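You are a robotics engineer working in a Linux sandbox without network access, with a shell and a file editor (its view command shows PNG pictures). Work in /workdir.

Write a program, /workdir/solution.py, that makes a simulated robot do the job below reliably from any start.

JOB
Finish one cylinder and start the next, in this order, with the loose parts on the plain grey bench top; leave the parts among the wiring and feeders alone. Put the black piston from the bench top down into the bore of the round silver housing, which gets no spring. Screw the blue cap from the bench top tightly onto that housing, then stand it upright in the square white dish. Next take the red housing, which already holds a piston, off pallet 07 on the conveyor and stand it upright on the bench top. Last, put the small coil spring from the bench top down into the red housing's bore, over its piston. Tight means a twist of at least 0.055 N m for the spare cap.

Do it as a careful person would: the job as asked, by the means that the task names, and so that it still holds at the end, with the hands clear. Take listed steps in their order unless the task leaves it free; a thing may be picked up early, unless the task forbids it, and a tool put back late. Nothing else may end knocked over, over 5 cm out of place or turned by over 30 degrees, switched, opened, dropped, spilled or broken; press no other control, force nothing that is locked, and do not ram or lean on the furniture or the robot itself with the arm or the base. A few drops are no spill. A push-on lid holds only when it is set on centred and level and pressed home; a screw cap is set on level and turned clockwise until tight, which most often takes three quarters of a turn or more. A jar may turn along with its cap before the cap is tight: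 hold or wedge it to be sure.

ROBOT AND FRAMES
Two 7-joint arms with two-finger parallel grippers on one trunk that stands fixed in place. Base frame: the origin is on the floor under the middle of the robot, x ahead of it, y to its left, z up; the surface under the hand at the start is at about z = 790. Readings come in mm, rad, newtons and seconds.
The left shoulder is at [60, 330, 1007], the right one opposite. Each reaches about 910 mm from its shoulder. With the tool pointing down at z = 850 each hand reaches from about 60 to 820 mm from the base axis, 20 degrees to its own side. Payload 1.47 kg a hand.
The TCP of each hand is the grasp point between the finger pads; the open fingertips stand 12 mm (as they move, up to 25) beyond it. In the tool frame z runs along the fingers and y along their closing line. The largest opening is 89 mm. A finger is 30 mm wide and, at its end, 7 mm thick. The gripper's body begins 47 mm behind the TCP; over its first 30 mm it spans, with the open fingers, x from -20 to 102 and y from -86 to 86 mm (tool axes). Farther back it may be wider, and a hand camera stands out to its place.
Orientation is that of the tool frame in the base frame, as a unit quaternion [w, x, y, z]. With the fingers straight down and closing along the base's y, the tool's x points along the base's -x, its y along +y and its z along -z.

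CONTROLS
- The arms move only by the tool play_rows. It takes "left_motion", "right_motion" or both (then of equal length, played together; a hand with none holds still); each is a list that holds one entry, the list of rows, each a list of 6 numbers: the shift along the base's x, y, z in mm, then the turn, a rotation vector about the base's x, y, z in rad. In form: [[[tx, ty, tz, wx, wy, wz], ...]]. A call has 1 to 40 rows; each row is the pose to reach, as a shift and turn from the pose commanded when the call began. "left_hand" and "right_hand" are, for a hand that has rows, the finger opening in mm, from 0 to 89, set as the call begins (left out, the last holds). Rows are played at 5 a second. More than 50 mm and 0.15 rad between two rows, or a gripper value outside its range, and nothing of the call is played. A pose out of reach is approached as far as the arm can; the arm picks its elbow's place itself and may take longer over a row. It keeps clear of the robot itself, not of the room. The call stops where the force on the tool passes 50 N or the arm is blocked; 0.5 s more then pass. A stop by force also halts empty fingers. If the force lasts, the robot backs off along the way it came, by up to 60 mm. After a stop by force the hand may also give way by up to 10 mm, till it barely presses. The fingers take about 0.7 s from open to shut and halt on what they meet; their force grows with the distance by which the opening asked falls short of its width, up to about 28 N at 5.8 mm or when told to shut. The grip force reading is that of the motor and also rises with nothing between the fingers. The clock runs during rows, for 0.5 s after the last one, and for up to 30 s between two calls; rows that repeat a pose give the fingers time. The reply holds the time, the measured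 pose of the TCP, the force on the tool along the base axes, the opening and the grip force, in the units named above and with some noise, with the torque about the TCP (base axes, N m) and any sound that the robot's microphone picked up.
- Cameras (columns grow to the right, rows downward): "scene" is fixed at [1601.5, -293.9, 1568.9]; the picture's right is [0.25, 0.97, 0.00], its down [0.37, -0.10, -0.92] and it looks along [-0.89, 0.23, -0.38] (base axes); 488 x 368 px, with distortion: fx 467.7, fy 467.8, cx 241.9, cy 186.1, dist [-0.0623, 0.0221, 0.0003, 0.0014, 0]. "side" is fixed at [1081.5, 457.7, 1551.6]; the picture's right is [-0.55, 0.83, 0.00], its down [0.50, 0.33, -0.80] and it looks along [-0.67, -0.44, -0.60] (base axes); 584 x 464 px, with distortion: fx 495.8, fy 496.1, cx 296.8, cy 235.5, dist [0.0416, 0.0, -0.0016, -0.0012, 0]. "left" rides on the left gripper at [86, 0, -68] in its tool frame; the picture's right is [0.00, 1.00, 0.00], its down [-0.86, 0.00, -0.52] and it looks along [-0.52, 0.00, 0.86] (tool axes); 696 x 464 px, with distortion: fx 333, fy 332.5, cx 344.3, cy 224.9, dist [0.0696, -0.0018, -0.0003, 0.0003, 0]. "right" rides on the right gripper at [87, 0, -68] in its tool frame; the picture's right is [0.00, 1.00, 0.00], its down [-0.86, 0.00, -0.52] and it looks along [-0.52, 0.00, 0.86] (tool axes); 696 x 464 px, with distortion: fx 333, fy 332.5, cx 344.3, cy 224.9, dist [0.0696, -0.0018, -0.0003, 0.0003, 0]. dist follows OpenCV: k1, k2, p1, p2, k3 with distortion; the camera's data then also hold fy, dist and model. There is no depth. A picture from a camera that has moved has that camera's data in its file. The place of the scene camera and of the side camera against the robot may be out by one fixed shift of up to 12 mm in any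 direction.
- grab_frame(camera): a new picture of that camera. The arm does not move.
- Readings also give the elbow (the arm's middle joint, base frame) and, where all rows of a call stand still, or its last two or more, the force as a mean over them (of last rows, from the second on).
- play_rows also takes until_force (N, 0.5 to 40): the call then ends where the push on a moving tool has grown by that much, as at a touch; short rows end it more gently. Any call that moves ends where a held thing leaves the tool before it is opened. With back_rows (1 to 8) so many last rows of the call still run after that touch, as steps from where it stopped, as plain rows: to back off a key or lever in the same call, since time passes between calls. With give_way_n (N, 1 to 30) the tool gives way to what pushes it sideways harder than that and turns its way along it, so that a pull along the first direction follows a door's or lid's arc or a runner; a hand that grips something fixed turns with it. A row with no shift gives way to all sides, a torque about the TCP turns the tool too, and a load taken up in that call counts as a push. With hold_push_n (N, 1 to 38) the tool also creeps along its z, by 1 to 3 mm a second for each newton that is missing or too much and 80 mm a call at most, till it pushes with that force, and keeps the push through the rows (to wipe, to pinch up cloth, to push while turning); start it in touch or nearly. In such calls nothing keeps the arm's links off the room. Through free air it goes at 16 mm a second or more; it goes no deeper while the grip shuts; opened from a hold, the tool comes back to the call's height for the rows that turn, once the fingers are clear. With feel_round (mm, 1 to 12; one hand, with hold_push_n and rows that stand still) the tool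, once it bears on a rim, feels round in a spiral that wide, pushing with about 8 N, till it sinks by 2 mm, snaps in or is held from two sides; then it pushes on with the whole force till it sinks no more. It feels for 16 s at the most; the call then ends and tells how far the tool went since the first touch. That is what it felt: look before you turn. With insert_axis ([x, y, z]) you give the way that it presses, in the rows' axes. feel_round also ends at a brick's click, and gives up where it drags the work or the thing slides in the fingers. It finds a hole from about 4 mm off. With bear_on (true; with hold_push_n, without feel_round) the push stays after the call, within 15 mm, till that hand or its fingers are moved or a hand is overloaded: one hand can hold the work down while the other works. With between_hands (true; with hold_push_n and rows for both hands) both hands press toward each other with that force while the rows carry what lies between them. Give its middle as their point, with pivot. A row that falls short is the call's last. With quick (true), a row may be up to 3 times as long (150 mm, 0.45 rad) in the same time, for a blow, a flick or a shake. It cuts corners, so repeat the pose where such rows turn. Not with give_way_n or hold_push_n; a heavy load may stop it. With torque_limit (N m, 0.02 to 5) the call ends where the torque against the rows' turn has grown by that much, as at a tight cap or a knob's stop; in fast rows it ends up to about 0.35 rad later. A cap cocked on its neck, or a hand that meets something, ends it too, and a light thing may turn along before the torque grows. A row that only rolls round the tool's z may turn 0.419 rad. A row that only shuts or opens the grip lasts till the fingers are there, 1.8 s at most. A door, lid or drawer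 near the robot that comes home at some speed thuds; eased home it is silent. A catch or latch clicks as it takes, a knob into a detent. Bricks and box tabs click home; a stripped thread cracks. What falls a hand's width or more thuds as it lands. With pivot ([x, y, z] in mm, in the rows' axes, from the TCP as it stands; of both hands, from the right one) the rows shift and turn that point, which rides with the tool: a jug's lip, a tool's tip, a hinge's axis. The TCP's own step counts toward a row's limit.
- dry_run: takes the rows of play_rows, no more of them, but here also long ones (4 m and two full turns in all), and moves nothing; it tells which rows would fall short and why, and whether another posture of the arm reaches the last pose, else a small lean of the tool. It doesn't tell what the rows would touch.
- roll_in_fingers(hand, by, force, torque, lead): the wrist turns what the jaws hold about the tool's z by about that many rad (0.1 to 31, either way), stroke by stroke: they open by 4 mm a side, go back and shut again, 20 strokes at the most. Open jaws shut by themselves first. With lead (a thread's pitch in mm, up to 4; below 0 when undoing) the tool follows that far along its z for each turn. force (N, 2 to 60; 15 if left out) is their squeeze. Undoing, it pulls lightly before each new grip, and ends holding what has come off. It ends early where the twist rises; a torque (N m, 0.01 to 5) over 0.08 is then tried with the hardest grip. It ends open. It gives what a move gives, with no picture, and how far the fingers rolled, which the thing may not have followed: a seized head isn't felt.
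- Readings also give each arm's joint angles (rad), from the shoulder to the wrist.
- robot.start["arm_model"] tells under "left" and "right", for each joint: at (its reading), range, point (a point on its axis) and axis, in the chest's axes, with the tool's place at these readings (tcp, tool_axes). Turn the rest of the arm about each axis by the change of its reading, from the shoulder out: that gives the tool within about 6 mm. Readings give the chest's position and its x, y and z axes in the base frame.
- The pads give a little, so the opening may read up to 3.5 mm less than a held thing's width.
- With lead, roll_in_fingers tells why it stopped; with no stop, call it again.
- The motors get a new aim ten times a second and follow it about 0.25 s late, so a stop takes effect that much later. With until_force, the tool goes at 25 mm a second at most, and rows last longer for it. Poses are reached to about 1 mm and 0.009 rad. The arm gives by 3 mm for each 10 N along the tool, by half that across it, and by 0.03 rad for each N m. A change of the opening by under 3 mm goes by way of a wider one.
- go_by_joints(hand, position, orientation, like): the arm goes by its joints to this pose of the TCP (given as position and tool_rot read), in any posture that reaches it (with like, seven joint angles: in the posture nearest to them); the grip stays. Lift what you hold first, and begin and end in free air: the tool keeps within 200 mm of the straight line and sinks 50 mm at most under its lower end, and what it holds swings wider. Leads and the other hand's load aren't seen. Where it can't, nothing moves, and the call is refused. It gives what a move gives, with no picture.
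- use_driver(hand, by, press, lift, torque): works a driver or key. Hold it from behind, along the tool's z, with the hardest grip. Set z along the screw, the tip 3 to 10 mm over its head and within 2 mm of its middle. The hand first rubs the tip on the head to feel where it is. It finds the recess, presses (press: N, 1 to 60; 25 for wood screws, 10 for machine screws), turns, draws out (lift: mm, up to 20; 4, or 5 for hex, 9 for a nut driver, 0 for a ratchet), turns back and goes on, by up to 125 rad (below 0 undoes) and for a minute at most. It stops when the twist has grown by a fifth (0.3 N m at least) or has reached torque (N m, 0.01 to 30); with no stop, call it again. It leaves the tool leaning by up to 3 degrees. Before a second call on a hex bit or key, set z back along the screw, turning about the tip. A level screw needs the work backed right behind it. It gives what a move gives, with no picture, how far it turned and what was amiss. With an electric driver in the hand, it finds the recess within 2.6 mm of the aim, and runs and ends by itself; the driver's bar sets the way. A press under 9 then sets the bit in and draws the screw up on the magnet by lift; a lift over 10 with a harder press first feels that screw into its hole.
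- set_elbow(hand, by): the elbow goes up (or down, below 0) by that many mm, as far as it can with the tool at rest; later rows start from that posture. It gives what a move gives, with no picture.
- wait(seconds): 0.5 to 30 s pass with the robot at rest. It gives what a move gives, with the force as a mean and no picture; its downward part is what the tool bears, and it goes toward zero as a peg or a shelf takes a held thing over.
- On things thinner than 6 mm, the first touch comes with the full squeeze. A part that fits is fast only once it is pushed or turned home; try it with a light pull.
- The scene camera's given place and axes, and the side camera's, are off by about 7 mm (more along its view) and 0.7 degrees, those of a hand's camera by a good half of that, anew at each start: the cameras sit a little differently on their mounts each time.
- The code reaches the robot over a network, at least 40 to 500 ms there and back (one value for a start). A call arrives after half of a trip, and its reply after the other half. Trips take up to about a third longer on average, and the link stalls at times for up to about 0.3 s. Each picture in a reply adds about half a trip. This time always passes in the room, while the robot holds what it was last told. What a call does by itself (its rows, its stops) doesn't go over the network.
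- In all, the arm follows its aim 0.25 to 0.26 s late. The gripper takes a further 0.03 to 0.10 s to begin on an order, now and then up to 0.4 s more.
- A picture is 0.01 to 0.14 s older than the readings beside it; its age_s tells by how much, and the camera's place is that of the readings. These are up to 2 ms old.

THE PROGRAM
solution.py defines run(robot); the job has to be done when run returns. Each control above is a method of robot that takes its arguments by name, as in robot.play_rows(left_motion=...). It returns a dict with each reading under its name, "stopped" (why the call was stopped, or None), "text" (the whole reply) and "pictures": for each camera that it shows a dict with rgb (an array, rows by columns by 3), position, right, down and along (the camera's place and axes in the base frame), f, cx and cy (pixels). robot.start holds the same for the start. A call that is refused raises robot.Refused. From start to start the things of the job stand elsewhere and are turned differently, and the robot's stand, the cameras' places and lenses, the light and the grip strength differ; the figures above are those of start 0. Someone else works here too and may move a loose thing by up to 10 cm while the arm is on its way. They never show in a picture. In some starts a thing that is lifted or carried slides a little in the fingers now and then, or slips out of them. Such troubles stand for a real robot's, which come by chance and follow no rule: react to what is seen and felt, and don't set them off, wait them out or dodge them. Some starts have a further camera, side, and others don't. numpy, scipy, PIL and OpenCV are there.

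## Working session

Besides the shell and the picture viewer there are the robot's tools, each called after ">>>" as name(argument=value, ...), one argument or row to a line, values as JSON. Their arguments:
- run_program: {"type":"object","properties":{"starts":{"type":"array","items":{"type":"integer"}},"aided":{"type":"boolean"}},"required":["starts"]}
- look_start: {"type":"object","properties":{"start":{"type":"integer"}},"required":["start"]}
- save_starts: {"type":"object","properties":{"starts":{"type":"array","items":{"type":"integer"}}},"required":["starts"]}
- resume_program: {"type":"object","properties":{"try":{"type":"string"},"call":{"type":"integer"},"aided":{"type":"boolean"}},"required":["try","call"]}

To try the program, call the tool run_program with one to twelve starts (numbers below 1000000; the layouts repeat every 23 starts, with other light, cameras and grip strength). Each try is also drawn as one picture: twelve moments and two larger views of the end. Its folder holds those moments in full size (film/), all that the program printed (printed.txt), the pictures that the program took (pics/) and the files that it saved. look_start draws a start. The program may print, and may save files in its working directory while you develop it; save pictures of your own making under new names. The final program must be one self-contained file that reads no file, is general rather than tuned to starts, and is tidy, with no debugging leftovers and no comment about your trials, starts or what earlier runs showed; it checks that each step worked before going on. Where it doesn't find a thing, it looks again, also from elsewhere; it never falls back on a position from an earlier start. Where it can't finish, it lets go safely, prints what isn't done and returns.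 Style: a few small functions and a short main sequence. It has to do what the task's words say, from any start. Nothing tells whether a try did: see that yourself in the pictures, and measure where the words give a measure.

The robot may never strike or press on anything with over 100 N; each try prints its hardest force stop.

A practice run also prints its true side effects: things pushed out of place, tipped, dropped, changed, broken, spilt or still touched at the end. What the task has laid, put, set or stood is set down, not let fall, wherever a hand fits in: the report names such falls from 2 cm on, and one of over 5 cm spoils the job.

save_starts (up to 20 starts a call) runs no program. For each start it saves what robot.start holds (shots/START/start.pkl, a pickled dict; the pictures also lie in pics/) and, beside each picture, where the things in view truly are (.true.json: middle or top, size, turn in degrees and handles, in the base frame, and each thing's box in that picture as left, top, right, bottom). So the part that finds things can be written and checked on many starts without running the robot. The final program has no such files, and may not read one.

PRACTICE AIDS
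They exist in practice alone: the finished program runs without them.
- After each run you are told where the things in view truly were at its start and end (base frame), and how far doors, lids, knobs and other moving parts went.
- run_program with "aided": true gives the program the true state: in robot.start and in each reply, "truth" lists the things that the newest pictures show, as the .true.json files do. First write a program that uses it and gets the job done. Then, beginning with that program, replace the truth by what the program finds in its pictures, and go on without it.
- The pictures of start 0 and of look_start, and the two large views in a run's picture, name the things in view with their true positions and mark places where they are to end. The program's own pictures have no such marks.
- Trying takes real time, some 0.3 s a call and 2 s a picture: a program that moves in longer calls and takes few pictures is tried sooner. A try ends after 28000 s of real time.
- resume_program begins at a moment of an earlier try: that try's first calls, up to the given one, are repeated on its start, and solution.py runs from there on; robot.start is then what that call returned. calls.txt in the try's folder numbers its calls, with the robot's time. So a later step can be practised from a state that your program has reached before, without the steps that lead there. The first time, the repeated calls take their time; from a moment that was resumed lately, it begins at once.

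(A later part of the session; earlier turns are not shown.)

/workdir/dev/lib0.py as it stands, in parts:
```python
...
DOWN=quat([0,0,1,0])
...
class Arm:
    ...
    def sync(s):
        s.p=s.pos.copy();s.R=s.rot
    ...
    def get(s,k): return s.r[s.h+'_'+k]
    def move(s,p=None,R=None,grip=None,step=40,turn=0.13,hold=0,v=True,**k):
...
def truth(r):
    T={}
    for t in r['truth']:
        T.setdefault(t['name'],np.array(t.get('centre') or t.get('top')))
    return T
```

View /workdir/v/a.png

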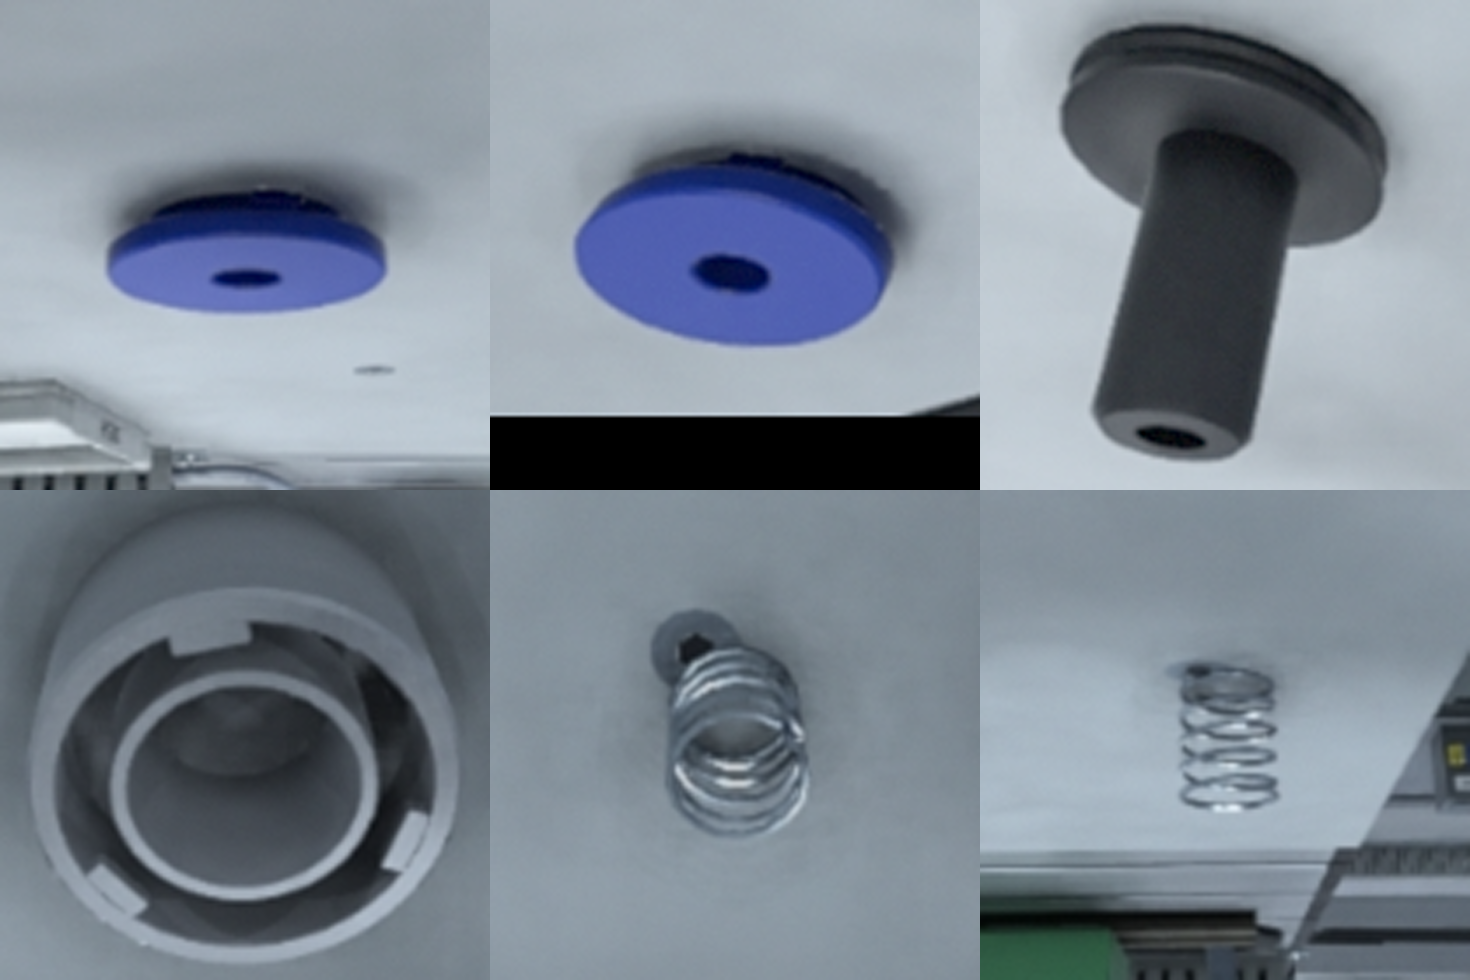

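```bash
cd /workdir; cat >> dev/lib0.py <<'E'
def tip(w): return float(np.interp(w,[0,13,25,38,45,60,89],[24.8,25.3,25.1,24.2,23.5,21.3,12.2]))
def fine(A,p,R=None,tol=0.3):
    p=np.array(p,float)
    A.move(p,R,v=False,hold=1)
    for i in range(4):
        e=p-A.pos
        if np.abs(e).max()<tol:break
        A.move(A.p+e,v=False,hold=1)
    print('fine',p,A.pos-p,i)
def tr(robot,cam='left',names=('spare cap','large-bore housing','large piston','coil spring','small piston')):
    g=robot.grab_frame(camera=cam)
    for t in g['truth']:
        if t['name'] in names: print('   ',t['name'],t.get('centre'),'yaw',t.get('yaw'),'tilt',t.get('tilt'),t.get('foot_top_z'))
E
cat > solution.py <<'E'
import sys; sys.path.insert(0,'/workdir/dev')
from lib0 import *
def run(robot):
    T=truth(robot.start)
    L=Arm(robot,'left');R=Arm(robot,'right')
    R.move([300,-350,1150],DOWN)
    p=T['large piston'];h=T['housing silver'];c=T['spare cap']
    L.move([p[0],p[1],870],DOWN,grip=30)
    fine(L,[p[0],p[1],806+25.2])
    L.move(grip=0,hold=4)
    L.move([p[0],p[1],865]); tr(robot)
    L.move([h[0],h[1],865]); 
    fine(L,[h[0],h[1],859]); tr(robot)
    L.move(L.p-[0,0,20],step=1.5,until_force=3); tr(robot)
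    L.move(grip=30,hold=3); 
    L.move([h[0],h[1],870]); tr(robot)
    L.move([c[0],c[1],870],grip=60)
    fine(L,[c[0],c[1],794.7+24.1])
    L.move(grip=0,hold=4)
    L.move([c[0],c[1],860]); tr(robot)
    L.move([h[0],h[1],860]); 
    fine(L,[h[0],h[1],852]); tr(robot)
    r=L.move(L.p-[0,0,20],step=1.5,until_force=4); tr(robot)
    print(r['text'])
    for i in range(8):
        r=L.move(None,Rot.from_euler('z',-30,degrees=True)*L.R,hold_push_n=12,turn=0.1,hold=2)
        print(r['text'].split('\n')[-1]); print(L.pos, L.get('joint angles')); L.sync(); tr(robot)
E
```

```text
(no output)
```

>>> run_program(
  starts=[1],
  aided=true,
)

```text
start 1: the program ran to its end; ended at 56 s after 54 calls; force stops 0; side effects: piston black is still touched; picture: runs/005_start1/film.png
truly, at the start (base frame, mm): large piston middle [462.0, 229.0, 802.0], turned 8.0 degrees; housing silver top [585.0, 139.0, 793.0], turned -46.0 degrees; large-bore housing middle [585.0, 139.0, 802.0], turned -124.0 degrees; weighing dish top [606.0, -42.0, 793.0], turned -167.0 degrees; large-bore housing middle [792.0, 413.0, 973.0], turned -100.0 degrees; assembly bench top top [480.0, -350.0, 790.0], turned -90.0 degrees; coil spring middle [556.0, 269.0, 798.0], turned -44.0 degrees; housing red top [792.0, 413.0, 964.0], turned -90.0 degrees; small piston middle [465.0, -70.0, 802.0], turned -90.0 degrees; spare cap middle [450.0, 30.0, 794.0], turned -90.0 degrees
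truly, at the end (base frame, mm): large piston middle [578.0, 132.0, 806.0], turned -49.0 degrees; housing silver top [578.0, 131.0, 793.0], turned -63.0 degrees; large-bore housing middle [578.0, 131.0, 802.0], turned -141.0 degrees; weighing dish top [606.0, -42.0, 793.0], turned -167.0 degrees; large-bore housing middle [792.0, 413.0, 973.0], turned -100.0 degrees; assembly bench top top [480.0, -350.0, 790.0], turned -90.0 degrees; coil spring middle [556.0, 269.0, 798.0], turned -44.0 degrees; housing red top [792.0, 413.0, 964.0], turned -90.0 degrees; spare cap middle [451.0, 18.0, 794.0], turned -92.0 degrees; weighing dish middle [606.0, -42.0, 795.0], turned -167.0 degrees; small piston middle [465.0, -70.0, 802.0], turned -90.0 degrees; stray cap middle [826.0, -19.0, 794.0], turned -90.0 degrees; small piston middle [792.0, 413.0, 976.0], turned -90.0 degrees; carrier pallet middle [848.0, 447.0, 944.0], turned -90.0 degrees
92.0 tilt 0 [790.0, 798.0]
    small piston [465.0, -70.0, 802.0] yaw -90.0 tilt 0 [790.0, 814.0]
    small piston [792.0, 413.0, 976.0] yaw -90.0 tilt 0 [964.0, 988.0]
53.7 left cmd [585.5 138.  841.4] err [0. 0. 0.] [ 0. -0. 30.] F [0.3, -1.4, 9.4] T [0.0, 0.08, -0.02] g 0.0 17.6 None
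chest axes: [[1.0, 0.0, 0.0002], [0.0, 1.0, 0.0001], [-0.0002, -0.0001, 1.0]]
[585.5 138.  841.4] [-0.663, 1.494, 1.712, 1.733, -1.475, 1.693, -3.061]
    large piston [578.0, 132.0, 806.0] yaw -49.0 tilt 7 [793.0, 819.0]
    large-bore housing [578.0, 131.0, 802.0] yaw -141.0 tilt 0 [790.0, 815.0]
    large-bore housing [792.0, 413.0, 973.0] yaw -100.0 tilt 0 [961.0, 986.0]
    coil spring [556.0, 269.0, 798.0] yaw -44.0 tilt 0 [790.0, 807.0]
    spare cap [451.0, 18.0, 794.0] yaw -92.0 tilt 0 [790.0, 798.0]
    small piston [465.0, -70.0, 802.0] yaw -90.0 tilt 0 [790.0, 814.0]
    small piston [792.0, 413.0, 976.0] yaw -90.0 tilt 0 [964.0, 988.0]
54.7 left cmd [585.5 138.  841.4] err [0. 0. 0.] [ 0. -0. 30.] F [-0.7, -0.4, 9.8] T [-0.08, 0.07, 0.03] g 0.0 17.6 None
chest axes: [[1.0, 0.0, 0.0002], [0.0, 1.0, 0.0001], [-0.0002, -0.0001, 1.0]]
[585.5 138.  841.4] [-0.663, 1.494, 1.712, 1.733, -1.475, 1.693, -3.061]
    large piston [578.0, 132.0, 806.0] yaw -49.0 tilt 7 [793.0, 819.0]
    large-bore housing [578.0, 131.0, 802.0] yaw -141.0 tilt 0 [790.0, 815.0]
    large-bore housing [792.0, 413.0, 973.0] yaw -100.0 tilt 0 [961.0, 986.0]
    coil spring [556.0, 269.0, 798.0] yaw -44.0 tilt 0 [790.0, 807.0]
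    spare cap [451.0, 18.0, 794.0] yaw -92.0 tilt 0 [790.0, 798.0]
    small piston [465.0, -70.0, 802.0] yaw -90.0 tilt 0 [790.0, 814.0]
    small piston [792.0, 413.0, 976.0] yaw -90.0 tilt 0 [964.0, 988.0]
55.7 left cmd [585.5 138.  841.4] err [0. 0. 0.] [ 0. -0. 30.] F [-0.5, -1.3, 9.1] T [-0.05, 0.1, 0.02] g 0.0 17.3 None
chest axes: [[1.0, 0.0, 0.0002], [0.0, 1.0, 0.0001], [-0.0002, -0.0001, 1.0]]
[585.5 138.  841.4] [-0.663, 1.494, 1.712, 1.733, -1.475, 1.693, -3.061]
    large piston [578.0, 132.0, 806.0] yaw -49.0 tilt 7 [793.0, 819.0]
    large-bore housing [578.0, 131.0, 802.0] yaw -141.0 tilt 0 [790.0, 815.0]
    large-bore housing [792.0, 413.0, 973.0] yaw -100.0 tilt 0 [961.0, 986.0]
    coil spring [556.0, 269.0, 798.0] yaw -44.0 tilt 0 [790.0, 807.0]
    spare cap [451.0, 18.0, 794.0] yaw -92.0 tilt 0 [790.0, 798.0]
    small piston [465.0, -70.0, 802.0] yaw -90.0 tilt 0 [790.0, 814.0]
    small piston [792.0, 413.0, 976.0] yaw -90.0 tilt 0 [964.0, 988.0]
```

```bash
cd /workdir; cut -c1-260 $(ls -d runs/* | tail -1)/printed.txt
```

```text
2.2 right cmd [ 300. -350. 1150.] err [ 0.  -0.6  0. ] [0.23 0.   0.11] F [0.3, 0.4, -0.3] T [-0.04, 0.02, 0.0] g 88.8 0.2 None
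5.0 left cmd [462. 229. 870.] err [0.2 1.6 0.6] [ 0.23 -0.11 -0.11] F [0.9, -0.1, 0.1] T [0.0, 0.0, 0.04] g 29.8 0.1 None
fine [462.  229.  831.2] [0.2 0.6 0.5] 3
12.1 left cmd [462.7 229.3 831.7] err [-0.5  0.3  0.2] [ 0.11 -0.23 -0.11] F [-0.6, 0.3, 1.0] T [-0.02, -0.01, 0.03] g 8.7 28.6 None
12.9 left cmd [462. 229. 865.] err [-0.4  1.1 -0.3] [ 0.11 -0.34 -0.11] F [-0.4, 0.0, 0.8] T [-0.03, 0.01, -0.01] g 8.7 27.7 None
    large piston [461.0, 231.0, 835.0] yaw 7.0 tilt 1 [823.0, 847.0]
    large-bore housing [585.0, 139.0, 802.0] yaw -124.0 tilt 0 [790.0, 815.0]
    large-bore housing [792.0, 413.0, 973.0] yaw -100.0 tilt 0 [961.0, 986.0]
    coil spring [556.0, 269.0, 798.0] yaw -44.0 tilt 0 [790.0, 807.0]
    spare cap [450.0, 30.0, 794.0] yaw -90.0 tilt 0 [790.0, 798.0]
    small piston [465.0, -70.0, 802.0] yaw -90.0 tilt 0 [790.0, 814.0]
    small piston [792.0, 413.0, 976.0] yaw -90.0 tilt 0 [964.0, 988.0]
14.6 left cmd [585. 139. 865.] err [-0.2 -0.7 -0.2] [ 0.11 -0.23  0.  ] F [-0.1, 0.0, -0.6] T [-0.03, 0.05, 0.0] g 8.7 27.6 None
fine [585. 139. 859.] [ 0.4 -0.1 -0.8] 3
    large piston [585.0, 139.0, 829.0] yaw 7.0 tilt 1 [817.0, 841.0]
    large-bore housing [585.0, 139.0, 802.0] yaw -124.0 tilt 0 [790.0, 815.0]
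    large-bore housing [792.0, 413.0, 973.0] yaw -100.0 tilt 0 [961.0, 986.0]
    coil spring [556.0, 269.0, 798.0] yaw -44.0 tilt 0 [790.0, 807.0]
    spare cap [450.0, 30.0, 794.0] yaw -90.0 tilt 0 [790.0, 798.0]
    small piston [465.0, -70.0, 802.0] yaw -90.0 tilt 0 [790.0, 814.0]
    small piston [792.0, 413.0, 976.0] yaw -90.0 tilt 0 [964.0, 988.0]
23.4 left cmd [585.5 139.3 839.3] err [ 0.3 -0.2  0.5] [ 0.   -0.34 -0.11] F [0.8, -0.6, 2.1] T [-0.02, 0.01, -0.03] g 8.7 27.7 None
    large piston [586.0, 140.0, 810.0] yaw 7.0 tilt 1 [798.0, 822.0]
    large-bore housing [585.0, 139.0, 802.0] yaw -124.0 tilt 0 [790.0, 815.0]
    large-bore housing [792.0, 413.0, 973.0] yaw -100.0 tilt 0 [961.0, 986.0]
    coil spring [556.0, 269.0, 798.0] yaw -44.0 tilt 0 [790.0, 807.0]
    spare cap [450.0, 30.0, 794.0] yaw -90.0 tilt 0 [790.0, 798.0]
    small piston [465.0, -70.0, 802.0] yaw -90.0 tilt 0 [790.0, 814.0]
    small piston [792.0, 413.0, 976.0] yaw -90.0 tilt 0 [964.0, 988.0]
25.2 left cmd [585.5 139.3 839.3] err [0.  0.1 0.5] [0. 0. 0.] F [-0.1, 0.9, 1.9] T [-0.03, -0.02, 0.03] g 30.4 0.0 None
26.2 left cmd [585. 139. 870.] err [0.1 0.3 0.1] [ 0.    0.   -0.11] F [0.7, -0.1, 1.2] T [0.01, 0.03, 0.01] g 30.4 0.1 None
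    large piston [584.0, 132.0, 805.0] yaw -4.0 tilt 0 [793.0, 817.0]
    large-bore housing [584.0, 131.0, 802.0] yaw -125.0 tilt 0 [790.0, 815.0]
    large-bore housing [792.0, 413.0, 973.0] yaw -100.0 tilt 0 [961.0, 986.0]
    coil spring [556.0, 269.0, 798.0] yaw -44.0 tilt 0 [790.0, 807.0]
    spare cap [450.0, 30.0, 794.0] yaw -90.0 tilt 0 [790.0, 798.0]
    small piston [465.0, -70.0, 802.0] yaw -90.0 tilt 0 [790.0, 814.0]
    small piston [792.0, 413.0, 976.0] yaw -90.0 tilt 0 [964.0, 988.0]
28.2 left cmd [450.  30. 870.] err [-0.4 -0.7 -0.1] [0.11 0.   0.  ] F [0.5, 0.0, 0.5] T [0.02, 0.01, 0.02] g 60.4 0.1 None
fine [450.   30.  818.8] [0.3 0.4 1.1] 3
35.8 left cmd [450.6  30.6 819.8] err [ 0.6 -0.4  2.4] [0. 0. 0.] F [1.1, 2.0, 4.8] T [-0.01, 0.07, 0.02] g 0.0 21.7 None
36.9 left cmd [450.  30. 860.] err [  0.8  -1.1 -22.6] [-0.23 -0.23  0.  ] F [-0.3, -0.4, 1.5] T [0.01, 0.01, 0.01] g 0.0 17.1 stopped in row 2 (left hand): the held thing left the tool; the commanded pose is now the measured one
    large piston [584.0, 132.0, 805.0] yaw -4.0 tilt 0 [793.0, 817.0]
    large-bore housing [584.0, 131.0, 802.0] yaw -125.0 tilt 0 [790.0, 815.0]
    large-bore housing [792.0, 413.0, 973.0] yaw -100.0 tilt 0 [961.0, 986.0]
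    coil spring [556.0, 269.0, 798.0] yaw -44.0 tilt 0 [790.0, 807.0]
    spare cap [451.0, 18.0, 794.0] yaw -92.0 tilt 0 [790.0, 798.0]
    small piston [465.0, -70.0, 802.0] yaw -90.0 tilt 0 [790.0, 814.0]
38.9 left cmd [585. 139. 860.] err [-1.3  1.6 -2.6] [0.34 0.34 0.  ] F [-0.7, -0.2, -1.3] T [-0.02, 0.0, 0.0] g 0.0 18.0 None
fine [585. 139. 852.] [ 0.3 -0.2  0. ] 2
    large piston [584.0, 132.0, 805.0] yaw -4.0 tilt 0 [793.0, 817.0]
    large-bore housing [584.0, 131.0, 802.0] yaw -125.0 tilt 0 [790.0, 815.0]
    large-bore housing [792.0, 413.0, 973.0] yaw -100.0 tilt 0 [961.0, 986.0]
    coil spring [556.0, 269.0, 798.0] yaw -44.0 tilt 0 [790.0, 807.0]
    spare cap [451.0, 18.0, 794.0] yaw -92.0 tilt 0 [790.0, 798.0]
    small piston [465.0, -70.0, 802.0] yaw -90.0 tilt 0 [790.0, 814.0]
    small piston [792.0, 413.0, 976.0] yaw -90.0 tilt 0 [964.0, 988.0]
45.0 left cmd [586.5 138.4 834.9] err [-0.9  0.9  6.3] [ 0.23  0.34 -0.  ] F [-0.7, -1.0, 0.9] T [0.01, 0.03, 0.02] g 0.0 17.9 stopped in row 11 (left hand): the force on the tool changed by as much as was asked; the commanded pose now lies on the row's line, 
    large piston [585.0, 132.0, 805.0] yaw -4.0 tilt 0 [793.0, 817.0]
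    large-bore housing [584.0, 131.0, 802.0] yaw -125.0 tilt 0 [790.0, 815.0]
    large-bore housing [792.0, 413.0, 973.0] yaw -100.0 tilt 0 [961.0, 986.0]
    coil spring [556.0, 269.0, 798.0] yaw -44.0 tilt 0 [790.0, 807.0]
    spare cap [451.0, 18.0, 794.0] yaw -92.0 tilt 0 [790.0, 798.0]
    small piston [465.0, -70.0, 802.0] yaw -90.0 tilt 0 [790.0, 814.0]
    small piston [792.0, 413.0, 976.0] yaw -90.0 tilt 0 [964.0, 988.0]
t: 45.0
left_position: [585.6, 139.3, 841.2]
left_tool_rot: [-0.001, 0.0, 1.0, 0.0]
left_contact_force: [-0.7, -1.0, 0.9]
left_wrist_torque: [0.01, 0.03, 0.02]
left_grip_width: 0.0
left_finger_force: 17.9
left_joint angles: [0.808, 0.496, -0.524, 1.826, 0.307, 0.902, -2.997]
left_elbow: [205.2, 218.4, 1242.6]
right_position: [299.9, -350.8, 1150.1]
right_tool_rot: [0.0, 0.0, 1.0, 0.0]
right_contact_force: [-0.7, 0.2, 0.1]
right_wrist_torque: [0.04, 0.0, -0.01]
right_grip_width: 88.8
right_finger_force: 0.1
right_joint angles: [0.625, -0.827, -0.354, 2.114, -0.267, 1.815, -2.829]
right_elbow: [-78.4, -450.5, 1243.2]
left joints allow a turn about the tool's z of: [0.175, -6.283]
chest position: [-0.0, -0.1, 1007.1]
chest axes: [[1.0, 0.0, 0.0], [0.0, 1.0, 0.0], [0.0, 0.0, 1.0]]
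stopped in row 11 (left hand): the force on the tool changed by as much as was asked; the commanded pose now lies on the row's line, as far along as the tool got
47.5 left cmd [585.6 139.3 841.2] err [ 2.7 -1.5 -0.4] [-0.24 -0.76  0.09] F [0.7, 0.7, 11.1] T [-0.05, 0.01, 0.0] g 0.0 17.6 None
chest axes: [[1.0, 0.0, 0.0002], [0.0, 1.0, 0.0], [-0.0002, 0.0, 1.0]]
[588.3 137.8 840.8] [-0.152, 0.511, 0.571, 1.824, -0.349, 0.894, -3.082]
    large piston [584.0, 131.0, 805.0] yaw -31.0 tilt 0 [793.0, 817.0]
    large-bore housing [585.0, 132.0, 802.0] yaw -126.0 tilt 0 [790.0, 815.0]
    large-bore housing [792.0, 413.0, 973.0] yaw -100.0 tilt 0 [961.0, 986.0]
    coil spring [556.0, 269.0, 798.0] yaw -44.0 tilt 0 [790.0, 807.0]
    spare cap [451.0, 18.0, 794.0] yaw -92.0 tilt 0 [790.0, 798.0]
    small piston [465.0, -70.0, 802.0] yaw -90.0 tilt 0 [790.0, 814.0]
    small piston [792.0, 413.0, 976.0] yaw -90.0 tilt 0 [964.0, 988.0]
49.5 left cmd [588.3 137.8 840.8] err [-3.1 -0.2  0.6] [0.46 0.24 2.52] F [-0.2, -0.2, 9.1] T [-0.06, 0.08, -0.03] g 0.0 17.7 None
chest axes: [[1.0, 0.0001, 0.0002], [-0.0001, 1.0, 0.0], [-0.0002, 0.0, 1.0]]
[585.2 137.6 841.4] [-0.675, 1.333, 1.59, 1.738, -1.337, 1.546, -3.082]
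    large piston [578.0, 132.0, 806.0] yaw -49.0 tilt 7 [793.0, 819.0]
    large-bore housing [578.0, 131.0, 802.0] yaw -141.0 tilt 0 [790.0, 815.0]
    large-bore housing [792.0, 413.0, 973.0] yaw -100.0 tilt 0 [961.0, 986.0]
    coil spring [556.0, 269.0, 798.0] yaw -44.0 tilt 0 [790.0, 807.0]
    spare cap [451.0, 18.0, 794.0] yaw -92.0 tilt 0 [790.0, 798.0]
    small piston [465.0, -70.0, 802.0] yaw -90.0 tilt 0 [790.0, 814.0]
    small piston [792.0, 413.0, 976.0] yaw -90.0 tilt 0 [964.0, 988.0]
50.5 left cmd [585.2 137.6 841.4] err [0.2 0.4 0. ] [-0.16 -0.   30.  ] F [-1.6, -0.4, 10.0] T [0.02, 0.08, -0.03] g 0.0 17.0 None
chest axes: [[1.0, 0.0, 0.0002], [0.0, 1.0, 0.0001], [-0.0002, -0.0001, 1.0]]
[585.4 138.  841.4] [-0.663, 1.494, 1.712, 1.735, -1.475, 1.693, -3.061]
    large piston [578.0, 132.0, 806.0] yaw -49.0 tilt 7 [793.0, 819.0]
    large-bore housing [578.0, 131.0, 802.0] yaw -141.0 tilt 0 [790.0, 815.0]
    large-bore housing [792.0, 413.0, 973.0] yaw -100.0 tilt 0 [961.0, 986.0]
    coil spring [556.0, 269.0, 798.0] yaw -44.0 tilt 0 [790.0, 807.0]
    spare cap [451.0, 18.0, 794.0] yaw -92.0 tilt 0 [790.0, 798.0]
    small piston [465.0, -70.0, 802.0] yaw -90.0 tilt 0 [790.0, 814.0]
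    small piston [792.0, 413.0, 976.0] yaw -90.0 tilt 0 [964.0, 988.0]
51.6 left cmd [585.4 138.  841.4] err [0.1 0.  0. ] [ 0.16  0.   30.  ] F [-1.3, -1.2, 9.4] T [-0.02, 0.02, 0.01] g 0.0 17.4 None
chest axes: [[1.0, 0.0, 0.0002], [0.0, 1.0, 0.0001], [-0.0002, -0.0001, 1.0]]
[585.5 138.  841.4] [-0.663, 1.494, 1.712, 1.733, -1.475, 1.693, -3.061]
    large piston [578.0, 132.0, 806.0] yaw -49.0 tilt 7 [793.0, 819.0]
    large-bore housing [578.0, 131.0, 802.0] yaw -141.0 tilt 0 [790.0, 815.0]
    large-bore housing [792.0, 413.0, 973.0] yaw -100.0 tilt 0 [961.0, 986.0]
    coil spring [556.0, 269.0, 798.0] yaw -44.0 tilt 0 [790.0, 807.0]
    spare cap [451.0, 18.0, 794.0] yaw -92.0 tilt 0 [790.0, 798.0]
    small piston [465.0, -70.0, 802.0] yaw -90.0 tilt 0 [790.0, 814.0]
    small piston [792.0, 413.0, 976.0] yaw -90.0 tilt 0 [964.0, 988.0]
52.6 left cmd [585.5 138.  841.4] err [0. 0. 0.] [ 0. -0. 30.] F [-0.1, -1.0, 9.4] T [-0.06, 0.08, 0.0] g 0.0 17.6 None
chest axes: [[1.0, 0.0, 0.0002], [0.0, 1.0, 0.0001], [-0.0002, -0.0001, 1.0]]
[585.5 138.  841.4] [-0.663, 1.494, 1.712, 1.733, -1.475, 1.693, -3.061]
    large piston [578.0, 132.0, 806.0] yaw -49.0 tilt 7 [793.0, 819.0]
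    large-bore housing [578.0, 131.0, 802.0] yaw -141.0 tilt 0 [790.0, 815.0]
    large-bore housing [792.0, 413.0, 973.0] yaw -100.0 tilt 0 [961.0, 986.0]
    coil spring [556.0, 269.0, 798.0] yaw -44.0 tilt 0 [790.0, 807.0]
    spare cap [451.0, 18.0, 794.0] yaw -92.0 tilt 0 [790.0, 798.0]
    small piston [465.0, -70.0, 802.0] yaw -90.0 tilt 0 [790.0, 814.0]
    small piston [792.0, 413.0, 976.0] yaw -90.0 tilt 0 [964.0, 988.0]
53.7 left cmd [585.5 138.  841.4] err [0. 0. 0.] [ 0. -0. 30.] F [0.3, -1.4, 9.4] T [0.0, 0.08, -0.02] g 0.0 17.6 None
chest axes: [[1.0, 0.0, 0.0002], [0.0, 1.0, 0.0001], [-0.0002, -0.0001, 1.0]]
[585.5 138.  841.4] [-0.663, 1.494, 1.712, 1.733, -1.475, 1.693, -3.061]
    large piston [578.0, 132.0, 806.0] yaw -49.0 tilt 7 [793.0, 819.0]
    large-bore housing [578.0, 131.0, 802.0] yaw -141.0 tilt 0 [790.0, 815.0]
    large-bore housing [792.0, 413.0, 973.0] yaw -100.0 tilt 0 [961.0, 986.0]
    coil spring [556.0, 269.0, 798.0] yaw -44.0 tilt 0 [790.0, 807.0]
    spare cap [451.0, 18.0, 794.0] yaw -92.0 tilt 0 [790.0, 798.0]
    small piston [465.0, -70.0, 802.0] yaw -90.0 tilt 0 [790.0, 814.0]
    small piston [792.0, 413.0, 976.0] yaw -90.0 tilt 0 [964.0, 988.0]
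54.7 left cmd [585.5 138.  841.4] err [0. 0. 0.] [ 0. -0. 30.] F [-0.7, -0.4, 9.8] T [-0.08, 0.07, 0.03] g 0.0 17.6 None
chest axes: [[1.0, 0.0, 0.0002], [0.0, 1.0, 0.0001], [-0.0002, -0.0001, 1.0]]
[585.5 138.  841.4] [-0.663, 1.494, 1.712, 1.733, -1.475, 1.693, -3.061]
    large piston [578.0, 132.0, 806.0] yaw -49.0 tilt 7 [793.0, 819.0]
    large-bore housing [578.0, 131.0, 802.0] yaw -141.0 tilt 0 [790.0, 815.0]
    large-bore housing [792.0, 413.0, 973.0] yaw -100.0 tilt 0 [961.0, 986.0]
    coil spring [556.0, 269.0, 798.0] yaw -44.0 tilt 0 [790.0, 807.0]
    spare cap [451.0, 18.0, 794.0] yaw -92.0 tilt 0 [790.0, 798.0]
    small piston [465.0, -70.0, 802.0] yaw -90.0 tilt 0 [790.0, 814.0]
    small piston [792.0, 413.0, 976.0] yaw -90.0 tilt 0 [964.0, 988.0]
55.7 left cmd [585.5 138.  841.4] err [0. 0. 0.] [ 0. -0. 30.] F [-0.5, -1.3, 9.1] T [-0.05, 0.1, 0.02] g 0.0 17.3 None
chest axes: [[1.0, 0.0, 0.0002], [0.0, 1.0, 0.0001], [-0.0002, -0.0001, 1.0]]
[585.5 138.  841.4] [-0.663, 1.494, 1.712, 1.733, -1.475, 1.693, -3.061]
    large piston [578.0, 132.0, 806.0] yaw -49.0 tilt 7 [793.0, 819.0]
    large-bore housing [578.0, 131.0, 802.0] yaw -141.0 tilt 0 [790.0, 815.0]
    large-bore housing [792.0, 413.0, 973.0] yaw -100.0 tilt 0 [961.0, 986.0]
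    coil spring [556.0, 269.0, 798.0] yaw -44.0 tilt 0 [790.0, 807.0]
    spare cap [451.0, 18.0, 794.0] yaw -92.0 tilt 0 [790.0, 798.0]
    small piston [465.0, -70.0, 802.0] yaw -90.0 tilt 0 [790.0, 814.0]
    small piston [792.0, 413.0, 976.0] yaw -90.0 tilt 0 [964.0, 988.0]
```

```bash
cd /workdir; cat >> dev/lib0.py <<'E'
def tr(robot,cam='left',names=('spare cap',),near=None):
    g=robot.grab_frame(camera=cam);o={}
    for t in g['truth']:
        if t['name'] in names and t['centre'][0]<680:
            print('   ',t['name'],t.get('centre'),'yaw',t.get('yaw'),'tilt',t.get('tilt'),t.get('foot_top_z'));o[t['name']]=np.array(t['centre'])
    return o
E
cat > solution.py <<'E'
import sys; sys.path.insert(0,'/workdir/dev')
from lib0 import *
def run(robot):
    T=truth(robot.start)
    L=Arm(robot,'left');R=Arm(robot,'right')
    R.move([300,-350,1150],DOWN)
    c=T['spare cap']
    L.move([c[0],c[1],840],DOWN,grip=50)
    L.move([c[0],c[1],825])
    for i in range(3): L.move()
    for d in [(0,0,-.5)]*3+[(0,0,.5)]*3+[(.5,.5,0)]*3+[(-.5,-.5,0)]*3: L.move(L.p+d)
    for z,g in [(792,0),(793.5,0),(794.3,0),(794.3,37),(795,37)]:
        print('--',z,g)
        L.move([c[0],c[1],z+24.1+3],grip=50,v=False)
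        L.move([c[0],c[1],z+24.1],step=1.5)
        L.move(grip=g,hold=3)
        z0=L.p[2]
        L.move(L.p+[0,0,8]); o=tr(robot)
        L.move([c[0],c[1],z0],step=2,v=False)
        L.move(grip=50,hold=2,v=False)
        c=o['spare cap']
E
```

```text
(no output)
```

>>> run_program(
  starts=[1],
  aided=true,
)

```text
start 1: the program ran to its end; ended at 58 s after 53 calls; force stops 0; side effects: none; picture: runs/006_start1/film.png
truly, at the start (base frame, mm): large piston middle [462.0, 229.0, 802.0], turned 8.0 degrees; housing silver top [585.0, 139.0, 793.0], turned -46.0 degrees; large-bore housing middle [585.0, 139.0, 802.0], turned -124.0 degrees; weighing dish top [606.0, -42.0, 793.0], turned -167.0 degrees; large-bore housing middle [792.0, 413.0, 973.0], turned -100.0 degrees; assembly bench top top [480.0, -350.0, 790.0], turned -90.0 degrees; coil spring middle [556.0, 269.0, 798.0], turned -44.0 degrees; housing red top [792.0, 413.0, 964.0], turned -90.0 degrees; small piston middle [465.0, -70.0, 802.0], turned -90.0 degrees; spare cap middle [450.0, 30.0, 794.0], turned -90.0 degrees
truly, at the end (base frame, mm): large piston middle [462.0, 229.0, 802.0], turned 8.0 degrees; housing silver top [585.0, 139.0, 793.0], turned -46.0 degrees; large-bore housing middle [585.0, 139.0, 802.0], turned -124.0 degrees; weighing dish top [606.0, -42.0, 793.0], turned -167.0 degrees; large-bore housing middle [792.0, 413.0, 973.0], turned -100.0 degrees; assembly bench top top [480.0, -350.0, 790.0], turned -90.0 degrees; coil spring middle [556.0, 269.0, 798.0], turned -44.0 degrees; housing red top [792.0, 413.0, 964.0], turned -90.0 degrees; spare cap middle [451.0, 29.0, 794.0], turned -90.0 degrees; small piston middle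 [465.0, -70.0, 802.0], turned -90.0 degrees; weighing dish middle [606.0, -42.0, 795.0], turned -167.0 degrees; stray cap middle [826.0, -19.0, 794.0], turned -90.0 degrees
cmd [450.5  30.5 825. ] err [0.8 0.7 0.2] [0. 0. 0.] F [0.7, -0.5, -0.7] T [0.01, 0.01, -0.03] g 50.0 0.0 None
20.3 left cmd [450.  30. 825.] err [ 0.   0.2 -0.1] [0. 0. 0.] F [-0.5, 0.1, -0.6] T [0.0, -0.01, -0.01] g 50.0 0.1 None
-- 792 0
22.1 left cmd [450.   30.  816.1] err [ 0.  -0.1 -0.6] [0. 0. 0.] F [-0.1, 0.9, 0.1] T [-0.01, -0.01, -0.01] g 50.0 0.1 None
23.8 left cmd [450.   30.  816.1] err [-0.1 -0.1 -0.5] [0. 0. 0.] F [0.3, -0.1, 0.3] T [-0.04, -0.03, 0.02] g 40.0 28.3 None
24.6 left cmd [450.   30.  824.1] err [-0.3  0.3 -0.3] [0.   0.11 0.  ] F [-0.1, -0.4, 0.5] T [0.02, -0.01, -0.01] g 40.0 27.7 None
    spare cap [450.0, 30.0, 802.0] yaw -90.0 tilt 0 [798.0, 806.0]
-- 793.5 0
29.6 left cmd [450.   30.  817.6] err [ 0.  -0.4  0.1] [0. 0. 0.] F [0.0, 0.1, 0.5] T [-0.01, -0.02, 0.0] g 49.4 0.0 None
31.6 left cmd [450.   30.  817.6] err [-0.1 -0.3  0.2] [0. 0. 0.] F [0.1, 0.2, 0.1] T [0.02, -0.01, 0.01] g 40.1 27.5 None
32.5 left cmd [450.   30.  825.6] err [0.4 0.  0.1] [0.   0.11 0.  ] F [0.1, -0.5, -0.5] T [-0.02, 0.03, 0.01] g 40.1 27.7 None
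    spare cap [451.0, 30.0, 802.0] yaw -90.0 tilt 0 [798.0, 806.0]
-- 794.3 0
37.5 left cmd [451.   30.  818.4] err [ 0.3 -0.2  0. ] [0. 0. 0.] F [-0.6, -0.5, -0.2] T [-0.04, 0.03, 0.02] g 49.8 0.1 None
39.1 left cmd [451.   30.  818.4] err [ 0.3 -0.2 -0.1] [0. 0. 0.] F [0.7, -0.2, 0.3] T [0.0, 0.04, -0.01] g 40.0 28.0 None
39.9 left cmd [451.   30.  826.4] err [ 0.1  0.  -0.2] [0.   0.11 0.  ] F [-0.7, -0.9, 0.3] T [0.02, 0.03, 0.02] g 40.0 28.2 None
    spare cap [450.0, 30.0, 802.0] yaw -90.0 tilt 0 [798.0, 806.0]
-- 794.3 37
44.9 left cmd [450.   30.  818.4] err [-0.5 -0.6  0.2] [0. 0. 0.] F [-0.1, -0.2, 0.0] T [0.01, -0.04, -0.02] g 49.6 0.0 None
46.5 left cmd [450.   30.  818.4] err [-0.4 -0.6  0.2] [0. 0. 0.] F [-0.4, -1.0, 0.5] T [-0.01, 0.03, -0.03] g 40.1 10.4 None
47.4 left cmd [450.   30.  826.4] err [-1.2  0.1 -0.1] [0. 0. 0.] F [0.0, 0.1, 0.3] T [0.02, -0.01, 0.01] g 40.1 10.6 None
    spare cap [450.0, 30.0, 802.0] yaw -90.0 tilt 0 [798.0, 806.0]
-- 795 37
52.3 left cmd [450.   30.  819.1] err [ 0.5 -0.8  0. ] [0. 0. 0.] F [-0.5, 0.2, -0.1] T [0.04, 0.01, 0.03] g 50.4 0.1 None
54.0 left cmd [450.   30.  819.1] err [ 0.5 -0.9  0.2] [0. 0. 0.] F [0.0, -0.5, 0.2] T [0.01, -0.03, 0.01] g 40.0 10.6 None
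54.8 left cmd [450.   30.  827.1] err [-0.1  0.  -0.3] [0. 0. 0.] F [0.2, -1.1, 0.2] T [-0.02, -0.05, -0.01] g 40.0 11.1 None
    spare cap [451.0, 30.0, 801.0] yaw -90.0 tilt 0 [797.0, 806.0]
```

```bash
cd /workdir; cut -c1-170 $(ls -d runs/* | tail -1)/printed.txt | head -42
```

```text
2.2 right cmd [ 300. -350. 1150.] err [ 0.  -1.   0.6] [0.23 0.   0.11] F [0.3, 0.4, -0.4] T [-0.04, 0.02, 0.0] g 88.8 0.2 None
6.0 left cmd [450.  30. 840.] err [ 0.5 -0.6  1.2] [0. 0. 0.] F [0.6, -0.2, -0.6] T [0.04, -0.01, 0.0] g 50.0 0.0 None
7.7 left cmd [450.  30. 825.] err [-0.1  0.4  0.1] [0. 0. 0.] F [-0.4, -0.1, 0.2] T [-0.03, 0.0, -0.01] g 50.0 0.0 None
8.5 left cmd [450.  30. 825.] err [-0.1  0.3  0. ] [0. 0. 0.] F [0.8, 0.4, 0.3] T [0.01, -0.01, -0.01] g 50.0 0.1 None
9.3 left cmd [450.  30. 825.] err [-0.1  0.3  0.1] [0. 0. 0.] F [-0.1, -0.7, -0.7] T [-0.05, -0.01, 0.0] g 50.0 0.0 None
10.2 left cmd [450.  30. 825.] err [-0.1  0.3  0. ] [0. 0. 0.] F [0.2, 0.2, 0.8] T [-0.02, 0.01, 0.01] g 50.0 0.0 None
11.0 left cmd [450.   30.  824.5] err [-0.1  0.3  0.5] [0. 0. 0.] F [0.7, -1.2, 0.3] T [0.0, 0.03, 0.0] g 50.0 0.0 None
11.9 left cmd [450.  30. 824.] err [-0.1  0.2  0.1] [0. 0. 0.] F [0.3, 1.0, -0.7] T [-0.01, -0.01, 0.03] g 50.0 0.0 None
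12.7 left cmd [450.   30.  823.5] err [-0.1  0.2  0.6] [0. 0. 0.] F [-0.2, 0.6, 0.1] T [0.02, 0.03, 0.02] g 50.0 0.0 None
13.6 left cmd [450.  30. 824.] err [-0.1  0.2  0.1] [0. 0. 0.] F [0.3, -0.6, 0.2] T [0.03, -0.01, -0.01] g 50.0 0.0 None
14.4 left cmd [450.   30.  824.5] err [-0.1  0.2 -0.4] [0. 0. 0.] F [0.2, -0.3, -0.5] T [0.01, 0.02, -0.02] g 50.0 0.0 None
15.2 left cmd [450.  30. 825.] err [-0.2  0.2  0. ] [0. 0. 0.] F [-0.6, -0.3, -0.1] T [-0.01, 0.0, 0.01] g 50.0 0.0 None
16.1 left cmd [450.5  30.5 825. ] err [-0.7 -0.3  0. ] [0. 0. 0.] F [0.9, 0.1, 0.1] T [0.03, -0.02, 0.02] g 50.0 0.0 None
16.9 left cmd [451.  31. 825.] err [ 0.1  0.2 -0.1] [0. 0. 0.] F [0.7, -0.6, 0.5] T [-0.02, 0.01, -0.03] g 50.0 0.0 None
17.8 left cmd [451.5  31.5 825. ] err [ 0.6  0.8 -0.1] [0. 0. 0.] F [0.1, -0.5, 0.6] T [-0.02, -0.01, 0.0] g 50.0 0.0 None
18.6 left cmd [451.  31. 825.] err [0.2 0.2 0.1] [0. 0. 0.] F [-0.1, 0.1, 0.4] T [-0.02, -0.02, 0.01] g 50.0 0.1 None
19.4 left cmd [450.5  30.5 825. ] err [0.8 0.7 0.2] [0. 0. 0.] F [0.7, -0.5, -0.7] T [0.01, 0.01, -0.03] g 50.0 0.0 None
20.3 left cmd [450.  30. 825.] err [ 0.   0.2 -0.1] [0. 0. 0.] F [-0.5, 0.1, -0.6] T [0.0, -0.01, -0.01] g 50.0 0.1 None
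-- 792 0
22.1 left cmd [450.   30.  816.1] err [ 0.  -0.1 -0.6] [0. 0. 0.] F [-0.1, 0.9, 0.1] T [-0.01, -0.01, -0.01] g 50.0 0.1 None
23.8 left cmd [450.   30.  816.1] err [-0.1 -0.1 -0.5] [0. 0. 0.] F [0.3, -0.1, 0.3] T [-0.04, -0.03, 0.02] g 40.0 28.3 None
24.6 left cmd [450.   30.  824.1] err [-0.3  0.3 -0.3] [0.   0.11 0.  ] F [-0.1, -0.4, 0.5] T [0.02, -0.01, -0.01] g 40.0 27.7 None
    spare cap [450.0, 30.0, 802.0] yaw -90.0 tilt 0 [798.0, 806.0]
-- 793.5 0
29.6 left cmd [450.   30.  817.6] err [ 0.  -0.4  0.1] [0. 0. 0.] F [0.0, 0.1, 0.5] T [-0.01, -0.02, 0.0] g 49.4 0.0 None
31.6 left cmd [450.   30.  817.6] err [-0.1 -0.3  0.2] [0. 0. 0.] F [0.1, 0.2, 0.1] T [0.02, -0.01, 0.01] g 40.1 27.5 None
32.5 left cmd [450.   30.  825.6] err [0.4 0.  0.1] [0.   0.11 0.  ] F [0.1, -0.5, -0.5] T [-0.02, 0.03, 0.01] g 40.1 27.7 None
    spare cap [451.0, 30.0, 802.0] yaw -90.0 tilt 0 [798.0, 806.0]
-- 794.3 0
37.5 left cmd [451.   30.  818.4] err [ 0.3 -0.2  0. ] [0. 0. 0.] F [-0.6, -0.5, -0.2] T [-0.04, 0.03, 0.02] g 49.8 0.1 None
39.1 left cmd [451.   30.  818.4] err [ 0.3 -0.2 -0.1] [0. 0. 0.] F [0.7, -0.2, 0.3] T [0.0, 0.04, -0.01] g 40.0 28.0 None
39.9 left cmd [451.   30.  826.4] err [ 0.1  0.  -0.2] [0.   0.11 0.  ] F [-0.7, -0.9, 0.3] T [0.02, 0.03, 0.02] g 40.0 28.2 None
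    spare cap [450.0, 30.0, 802.0] yaw -90.0 tilt 0 [798.0, 806.0]
-- 794.3 37
44.9 left cmd [450.   30.  818.4] err [-0.5 -0.6  0.2] [0. 0. 0.] F [-0.1, -0.2, 0.0] T [0.01, -0.04, -0.02] g 49.6 0.0 None
46.5 left cmd [450.   30.  818.4] err [-0.4 -0.6  0.2] [0. 0. 0.] F [-0.4, -1.0, 0.5] T [-0.01, 0.03, -0.03] g 40.1 10.4 None
47.4 left cmd [450.   30.  826.4] err [-1.2  0.1 -0.1] [0. 0. 0.] F [0.0, 0.1, 0.3] T [0.02, -0.01, 0.01] g 40.1 10.6 None
    spare cap [450.0, 30.0, 802.0] yaw -90.0 tilt 0 [798.0, 806.0]
-- 795 37
52.3 left cmd [450.   30.  819.1] err [ 0.5 -0.8  0. ] [0. 0. 0.] F [-0.5, 0.2, -0.1] T [0.04, 0.01, 0.03] g 50.4 0.1 None
54.0 left cmd [450.   30.  819.1] err [ 0.5 -0.9  0.2] [0. 0. 0.] F [0.0, -0.5, 0.2] T [0.01, -0.03, 0.01] g 40.0 10.6 None
54.8 left cmd [450.   30.  827.1] err [-0.1  0.  -0.3] [0. 0. 0.] F [0.2, -1.1, 0.2] T [-0.02, -0.05, -0.01] g 40.0 11.1 None
```

```bash
cd /workdir; cat > dev/lib0.py <<'E'
import numpy as np
from scipy.spatial.transform import Rotation as Rot
np.set_printoptions(precision=2,suppress=True,linewidth=200)
def quat(q): return Rot.from_quat([q[1],q[2],q[3],q[0]])
DOWN=quat([0,0,1,0])
def down(yaw=0,tilt=0):
    return Rot.from_euler('z',yaw,degrees=True)*Rot.from_euler('y',-tilt,degrees=True)*DOWN
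class Arm:
    def __init__(s,robot,h):
        s.robot=robot;s.h=h;s.r=robot.start;s.sync()
    def sync(s):
        s.p=s.pos.copy();s.R=s.rot
    @property
    def pos(s): return np.array(s.r[s.h+'_position'])
    @property
    def rot(s): return quat(s.r[s.h+'_tool_rot'])
    @property
    def yaw(s):
        x=-s.rot.apply([1,0,0]);return np.degrees(np.arctan2(x[1],x[0]))
    def get(s,k): return s.r[s.h+'_'+k]
    def move(s,p=None,R=None,grip=None,step=40,turn=0.13,hold=0,v=True,spin=None,**k):
        p=s.p if p is None else np.array(p,float);R=s.R if R is None else R
        d=p-s.p;w=(R*s.R.inv()).as_rotvec()
        if spin is not None: w=np.array([0,0,np.radians(spin)]);R=Rot.from_rotvec(w)*s.R
        n=int(min(40-hold,max(1,np.ceil(np.linalg.norm(d)/step),np.ceil(np.linalg.norm(w)/turn))))
        rows=[[float(x) for x in np.r_[d,w]*min(1,(i+1)/n)] for i in range(n+hold)]
        if grip is not None:k[s.h+'_hand']=grip
        s.r=s.robot.play_rows(**{s.h+'_motion':[rows]},**k)
        s.p,s.R=p,R
        if v: s.show()
        if s.r['stopped']: s.sync()
        return s.r
    def show(s):
        print(s.r['t'],s.h[0],s.pos,'yaw %.1f'%s.yaw,'e',s.pos-s.p,'F',s.get('contact_force'),'T',s.get('wrist_torque'),'g',s.get('grip_width'),s.get('finger_force'),'q7',s.get('joint angles')[6],s.r['text'].split('chest axes')[1].partition('\n')[2][:200])
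    def wait(s,t):
        s.r=s.robot.wait(seconds=t);s.show();return s.r
def truth(r):
    T={}
    for t in r['truth']:
        T.setdefault(t['name'],np.array(t.get('centre') or t.get('top')))
    return T
def tip(w): return float(np.interp(w,[0,13,25,38,45,60,89],[24.8,25.3,25.1,24.2,23.5,21.3,12.2]))
def tr(robot,cam='left',names=('spare cap','large-bore housing','large piston')):
    g=robot.grab_frame(camera=cam);o={};s='    '
    for t in g['truth']:
        if t['name'] in names and t['centre'][0]<680:
            s+=f"{t['name'][-7:]} {t['centre'][:2]} yaw {t['yaw']} tilt {t['tilt']} {t['foot_top_z']} | ";o[t['name']]=np.array(t['centre'])
    print(s)
    return o
E
cat > solution.py <<'E'
import sys; sys.path.insert(0,'/workdir/dev')
from lib0 import *
def run(robot):
    T=truth(robot.start)
    L=Arm(robot,'left');R=Arm(robot,'right')
    R.move([300,-350,1150],DOWN,v=False)
    p=T['large piston'];h=T['housing silver'];c=T['spare cap']
    L.move([p[0],p[1],870],down(90),grip=30,v=False)
    L.move([p[0],p[1],806+25.2])
    L.move(grip=0,hold=2,v=False)
    L.move([p[0],p[1],865],v=False)
    L.move([h[0],h[1],865],v=False)
    L.move([h[0],h[1],859])
    L.move([h[0],h[1],841.5],step=1.5,until_force=3)
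    L.move(grip=20,hold=2,v=False)
    L.move([h[0],h[1],870],v=False); h=tr(robot)['large-bore housing']
    L.move([c[0],c[1],870],spin=190,grip=50,v=False)
    L.move([c[0],c[1],825],v=False)
    L.move([c[0],c[1],794.5+24.1],step=1.5)
    L.move(grip=0,hold=2)
    L.move([c[0],c[1],860],v=False)
    L.move([h[0],h[1],860],v=False)
    L.move([h[0],h[1],852])
    L.move(L.p-[0,0,20],step=1.5,until_force=4); tr(robot)
    for i in range(9):
        L.move(spin=-30,hold_push_n=12,turn=0.1,hold=3)
        L.sync(); tr(robot)
E
```

```text
(no output)
```

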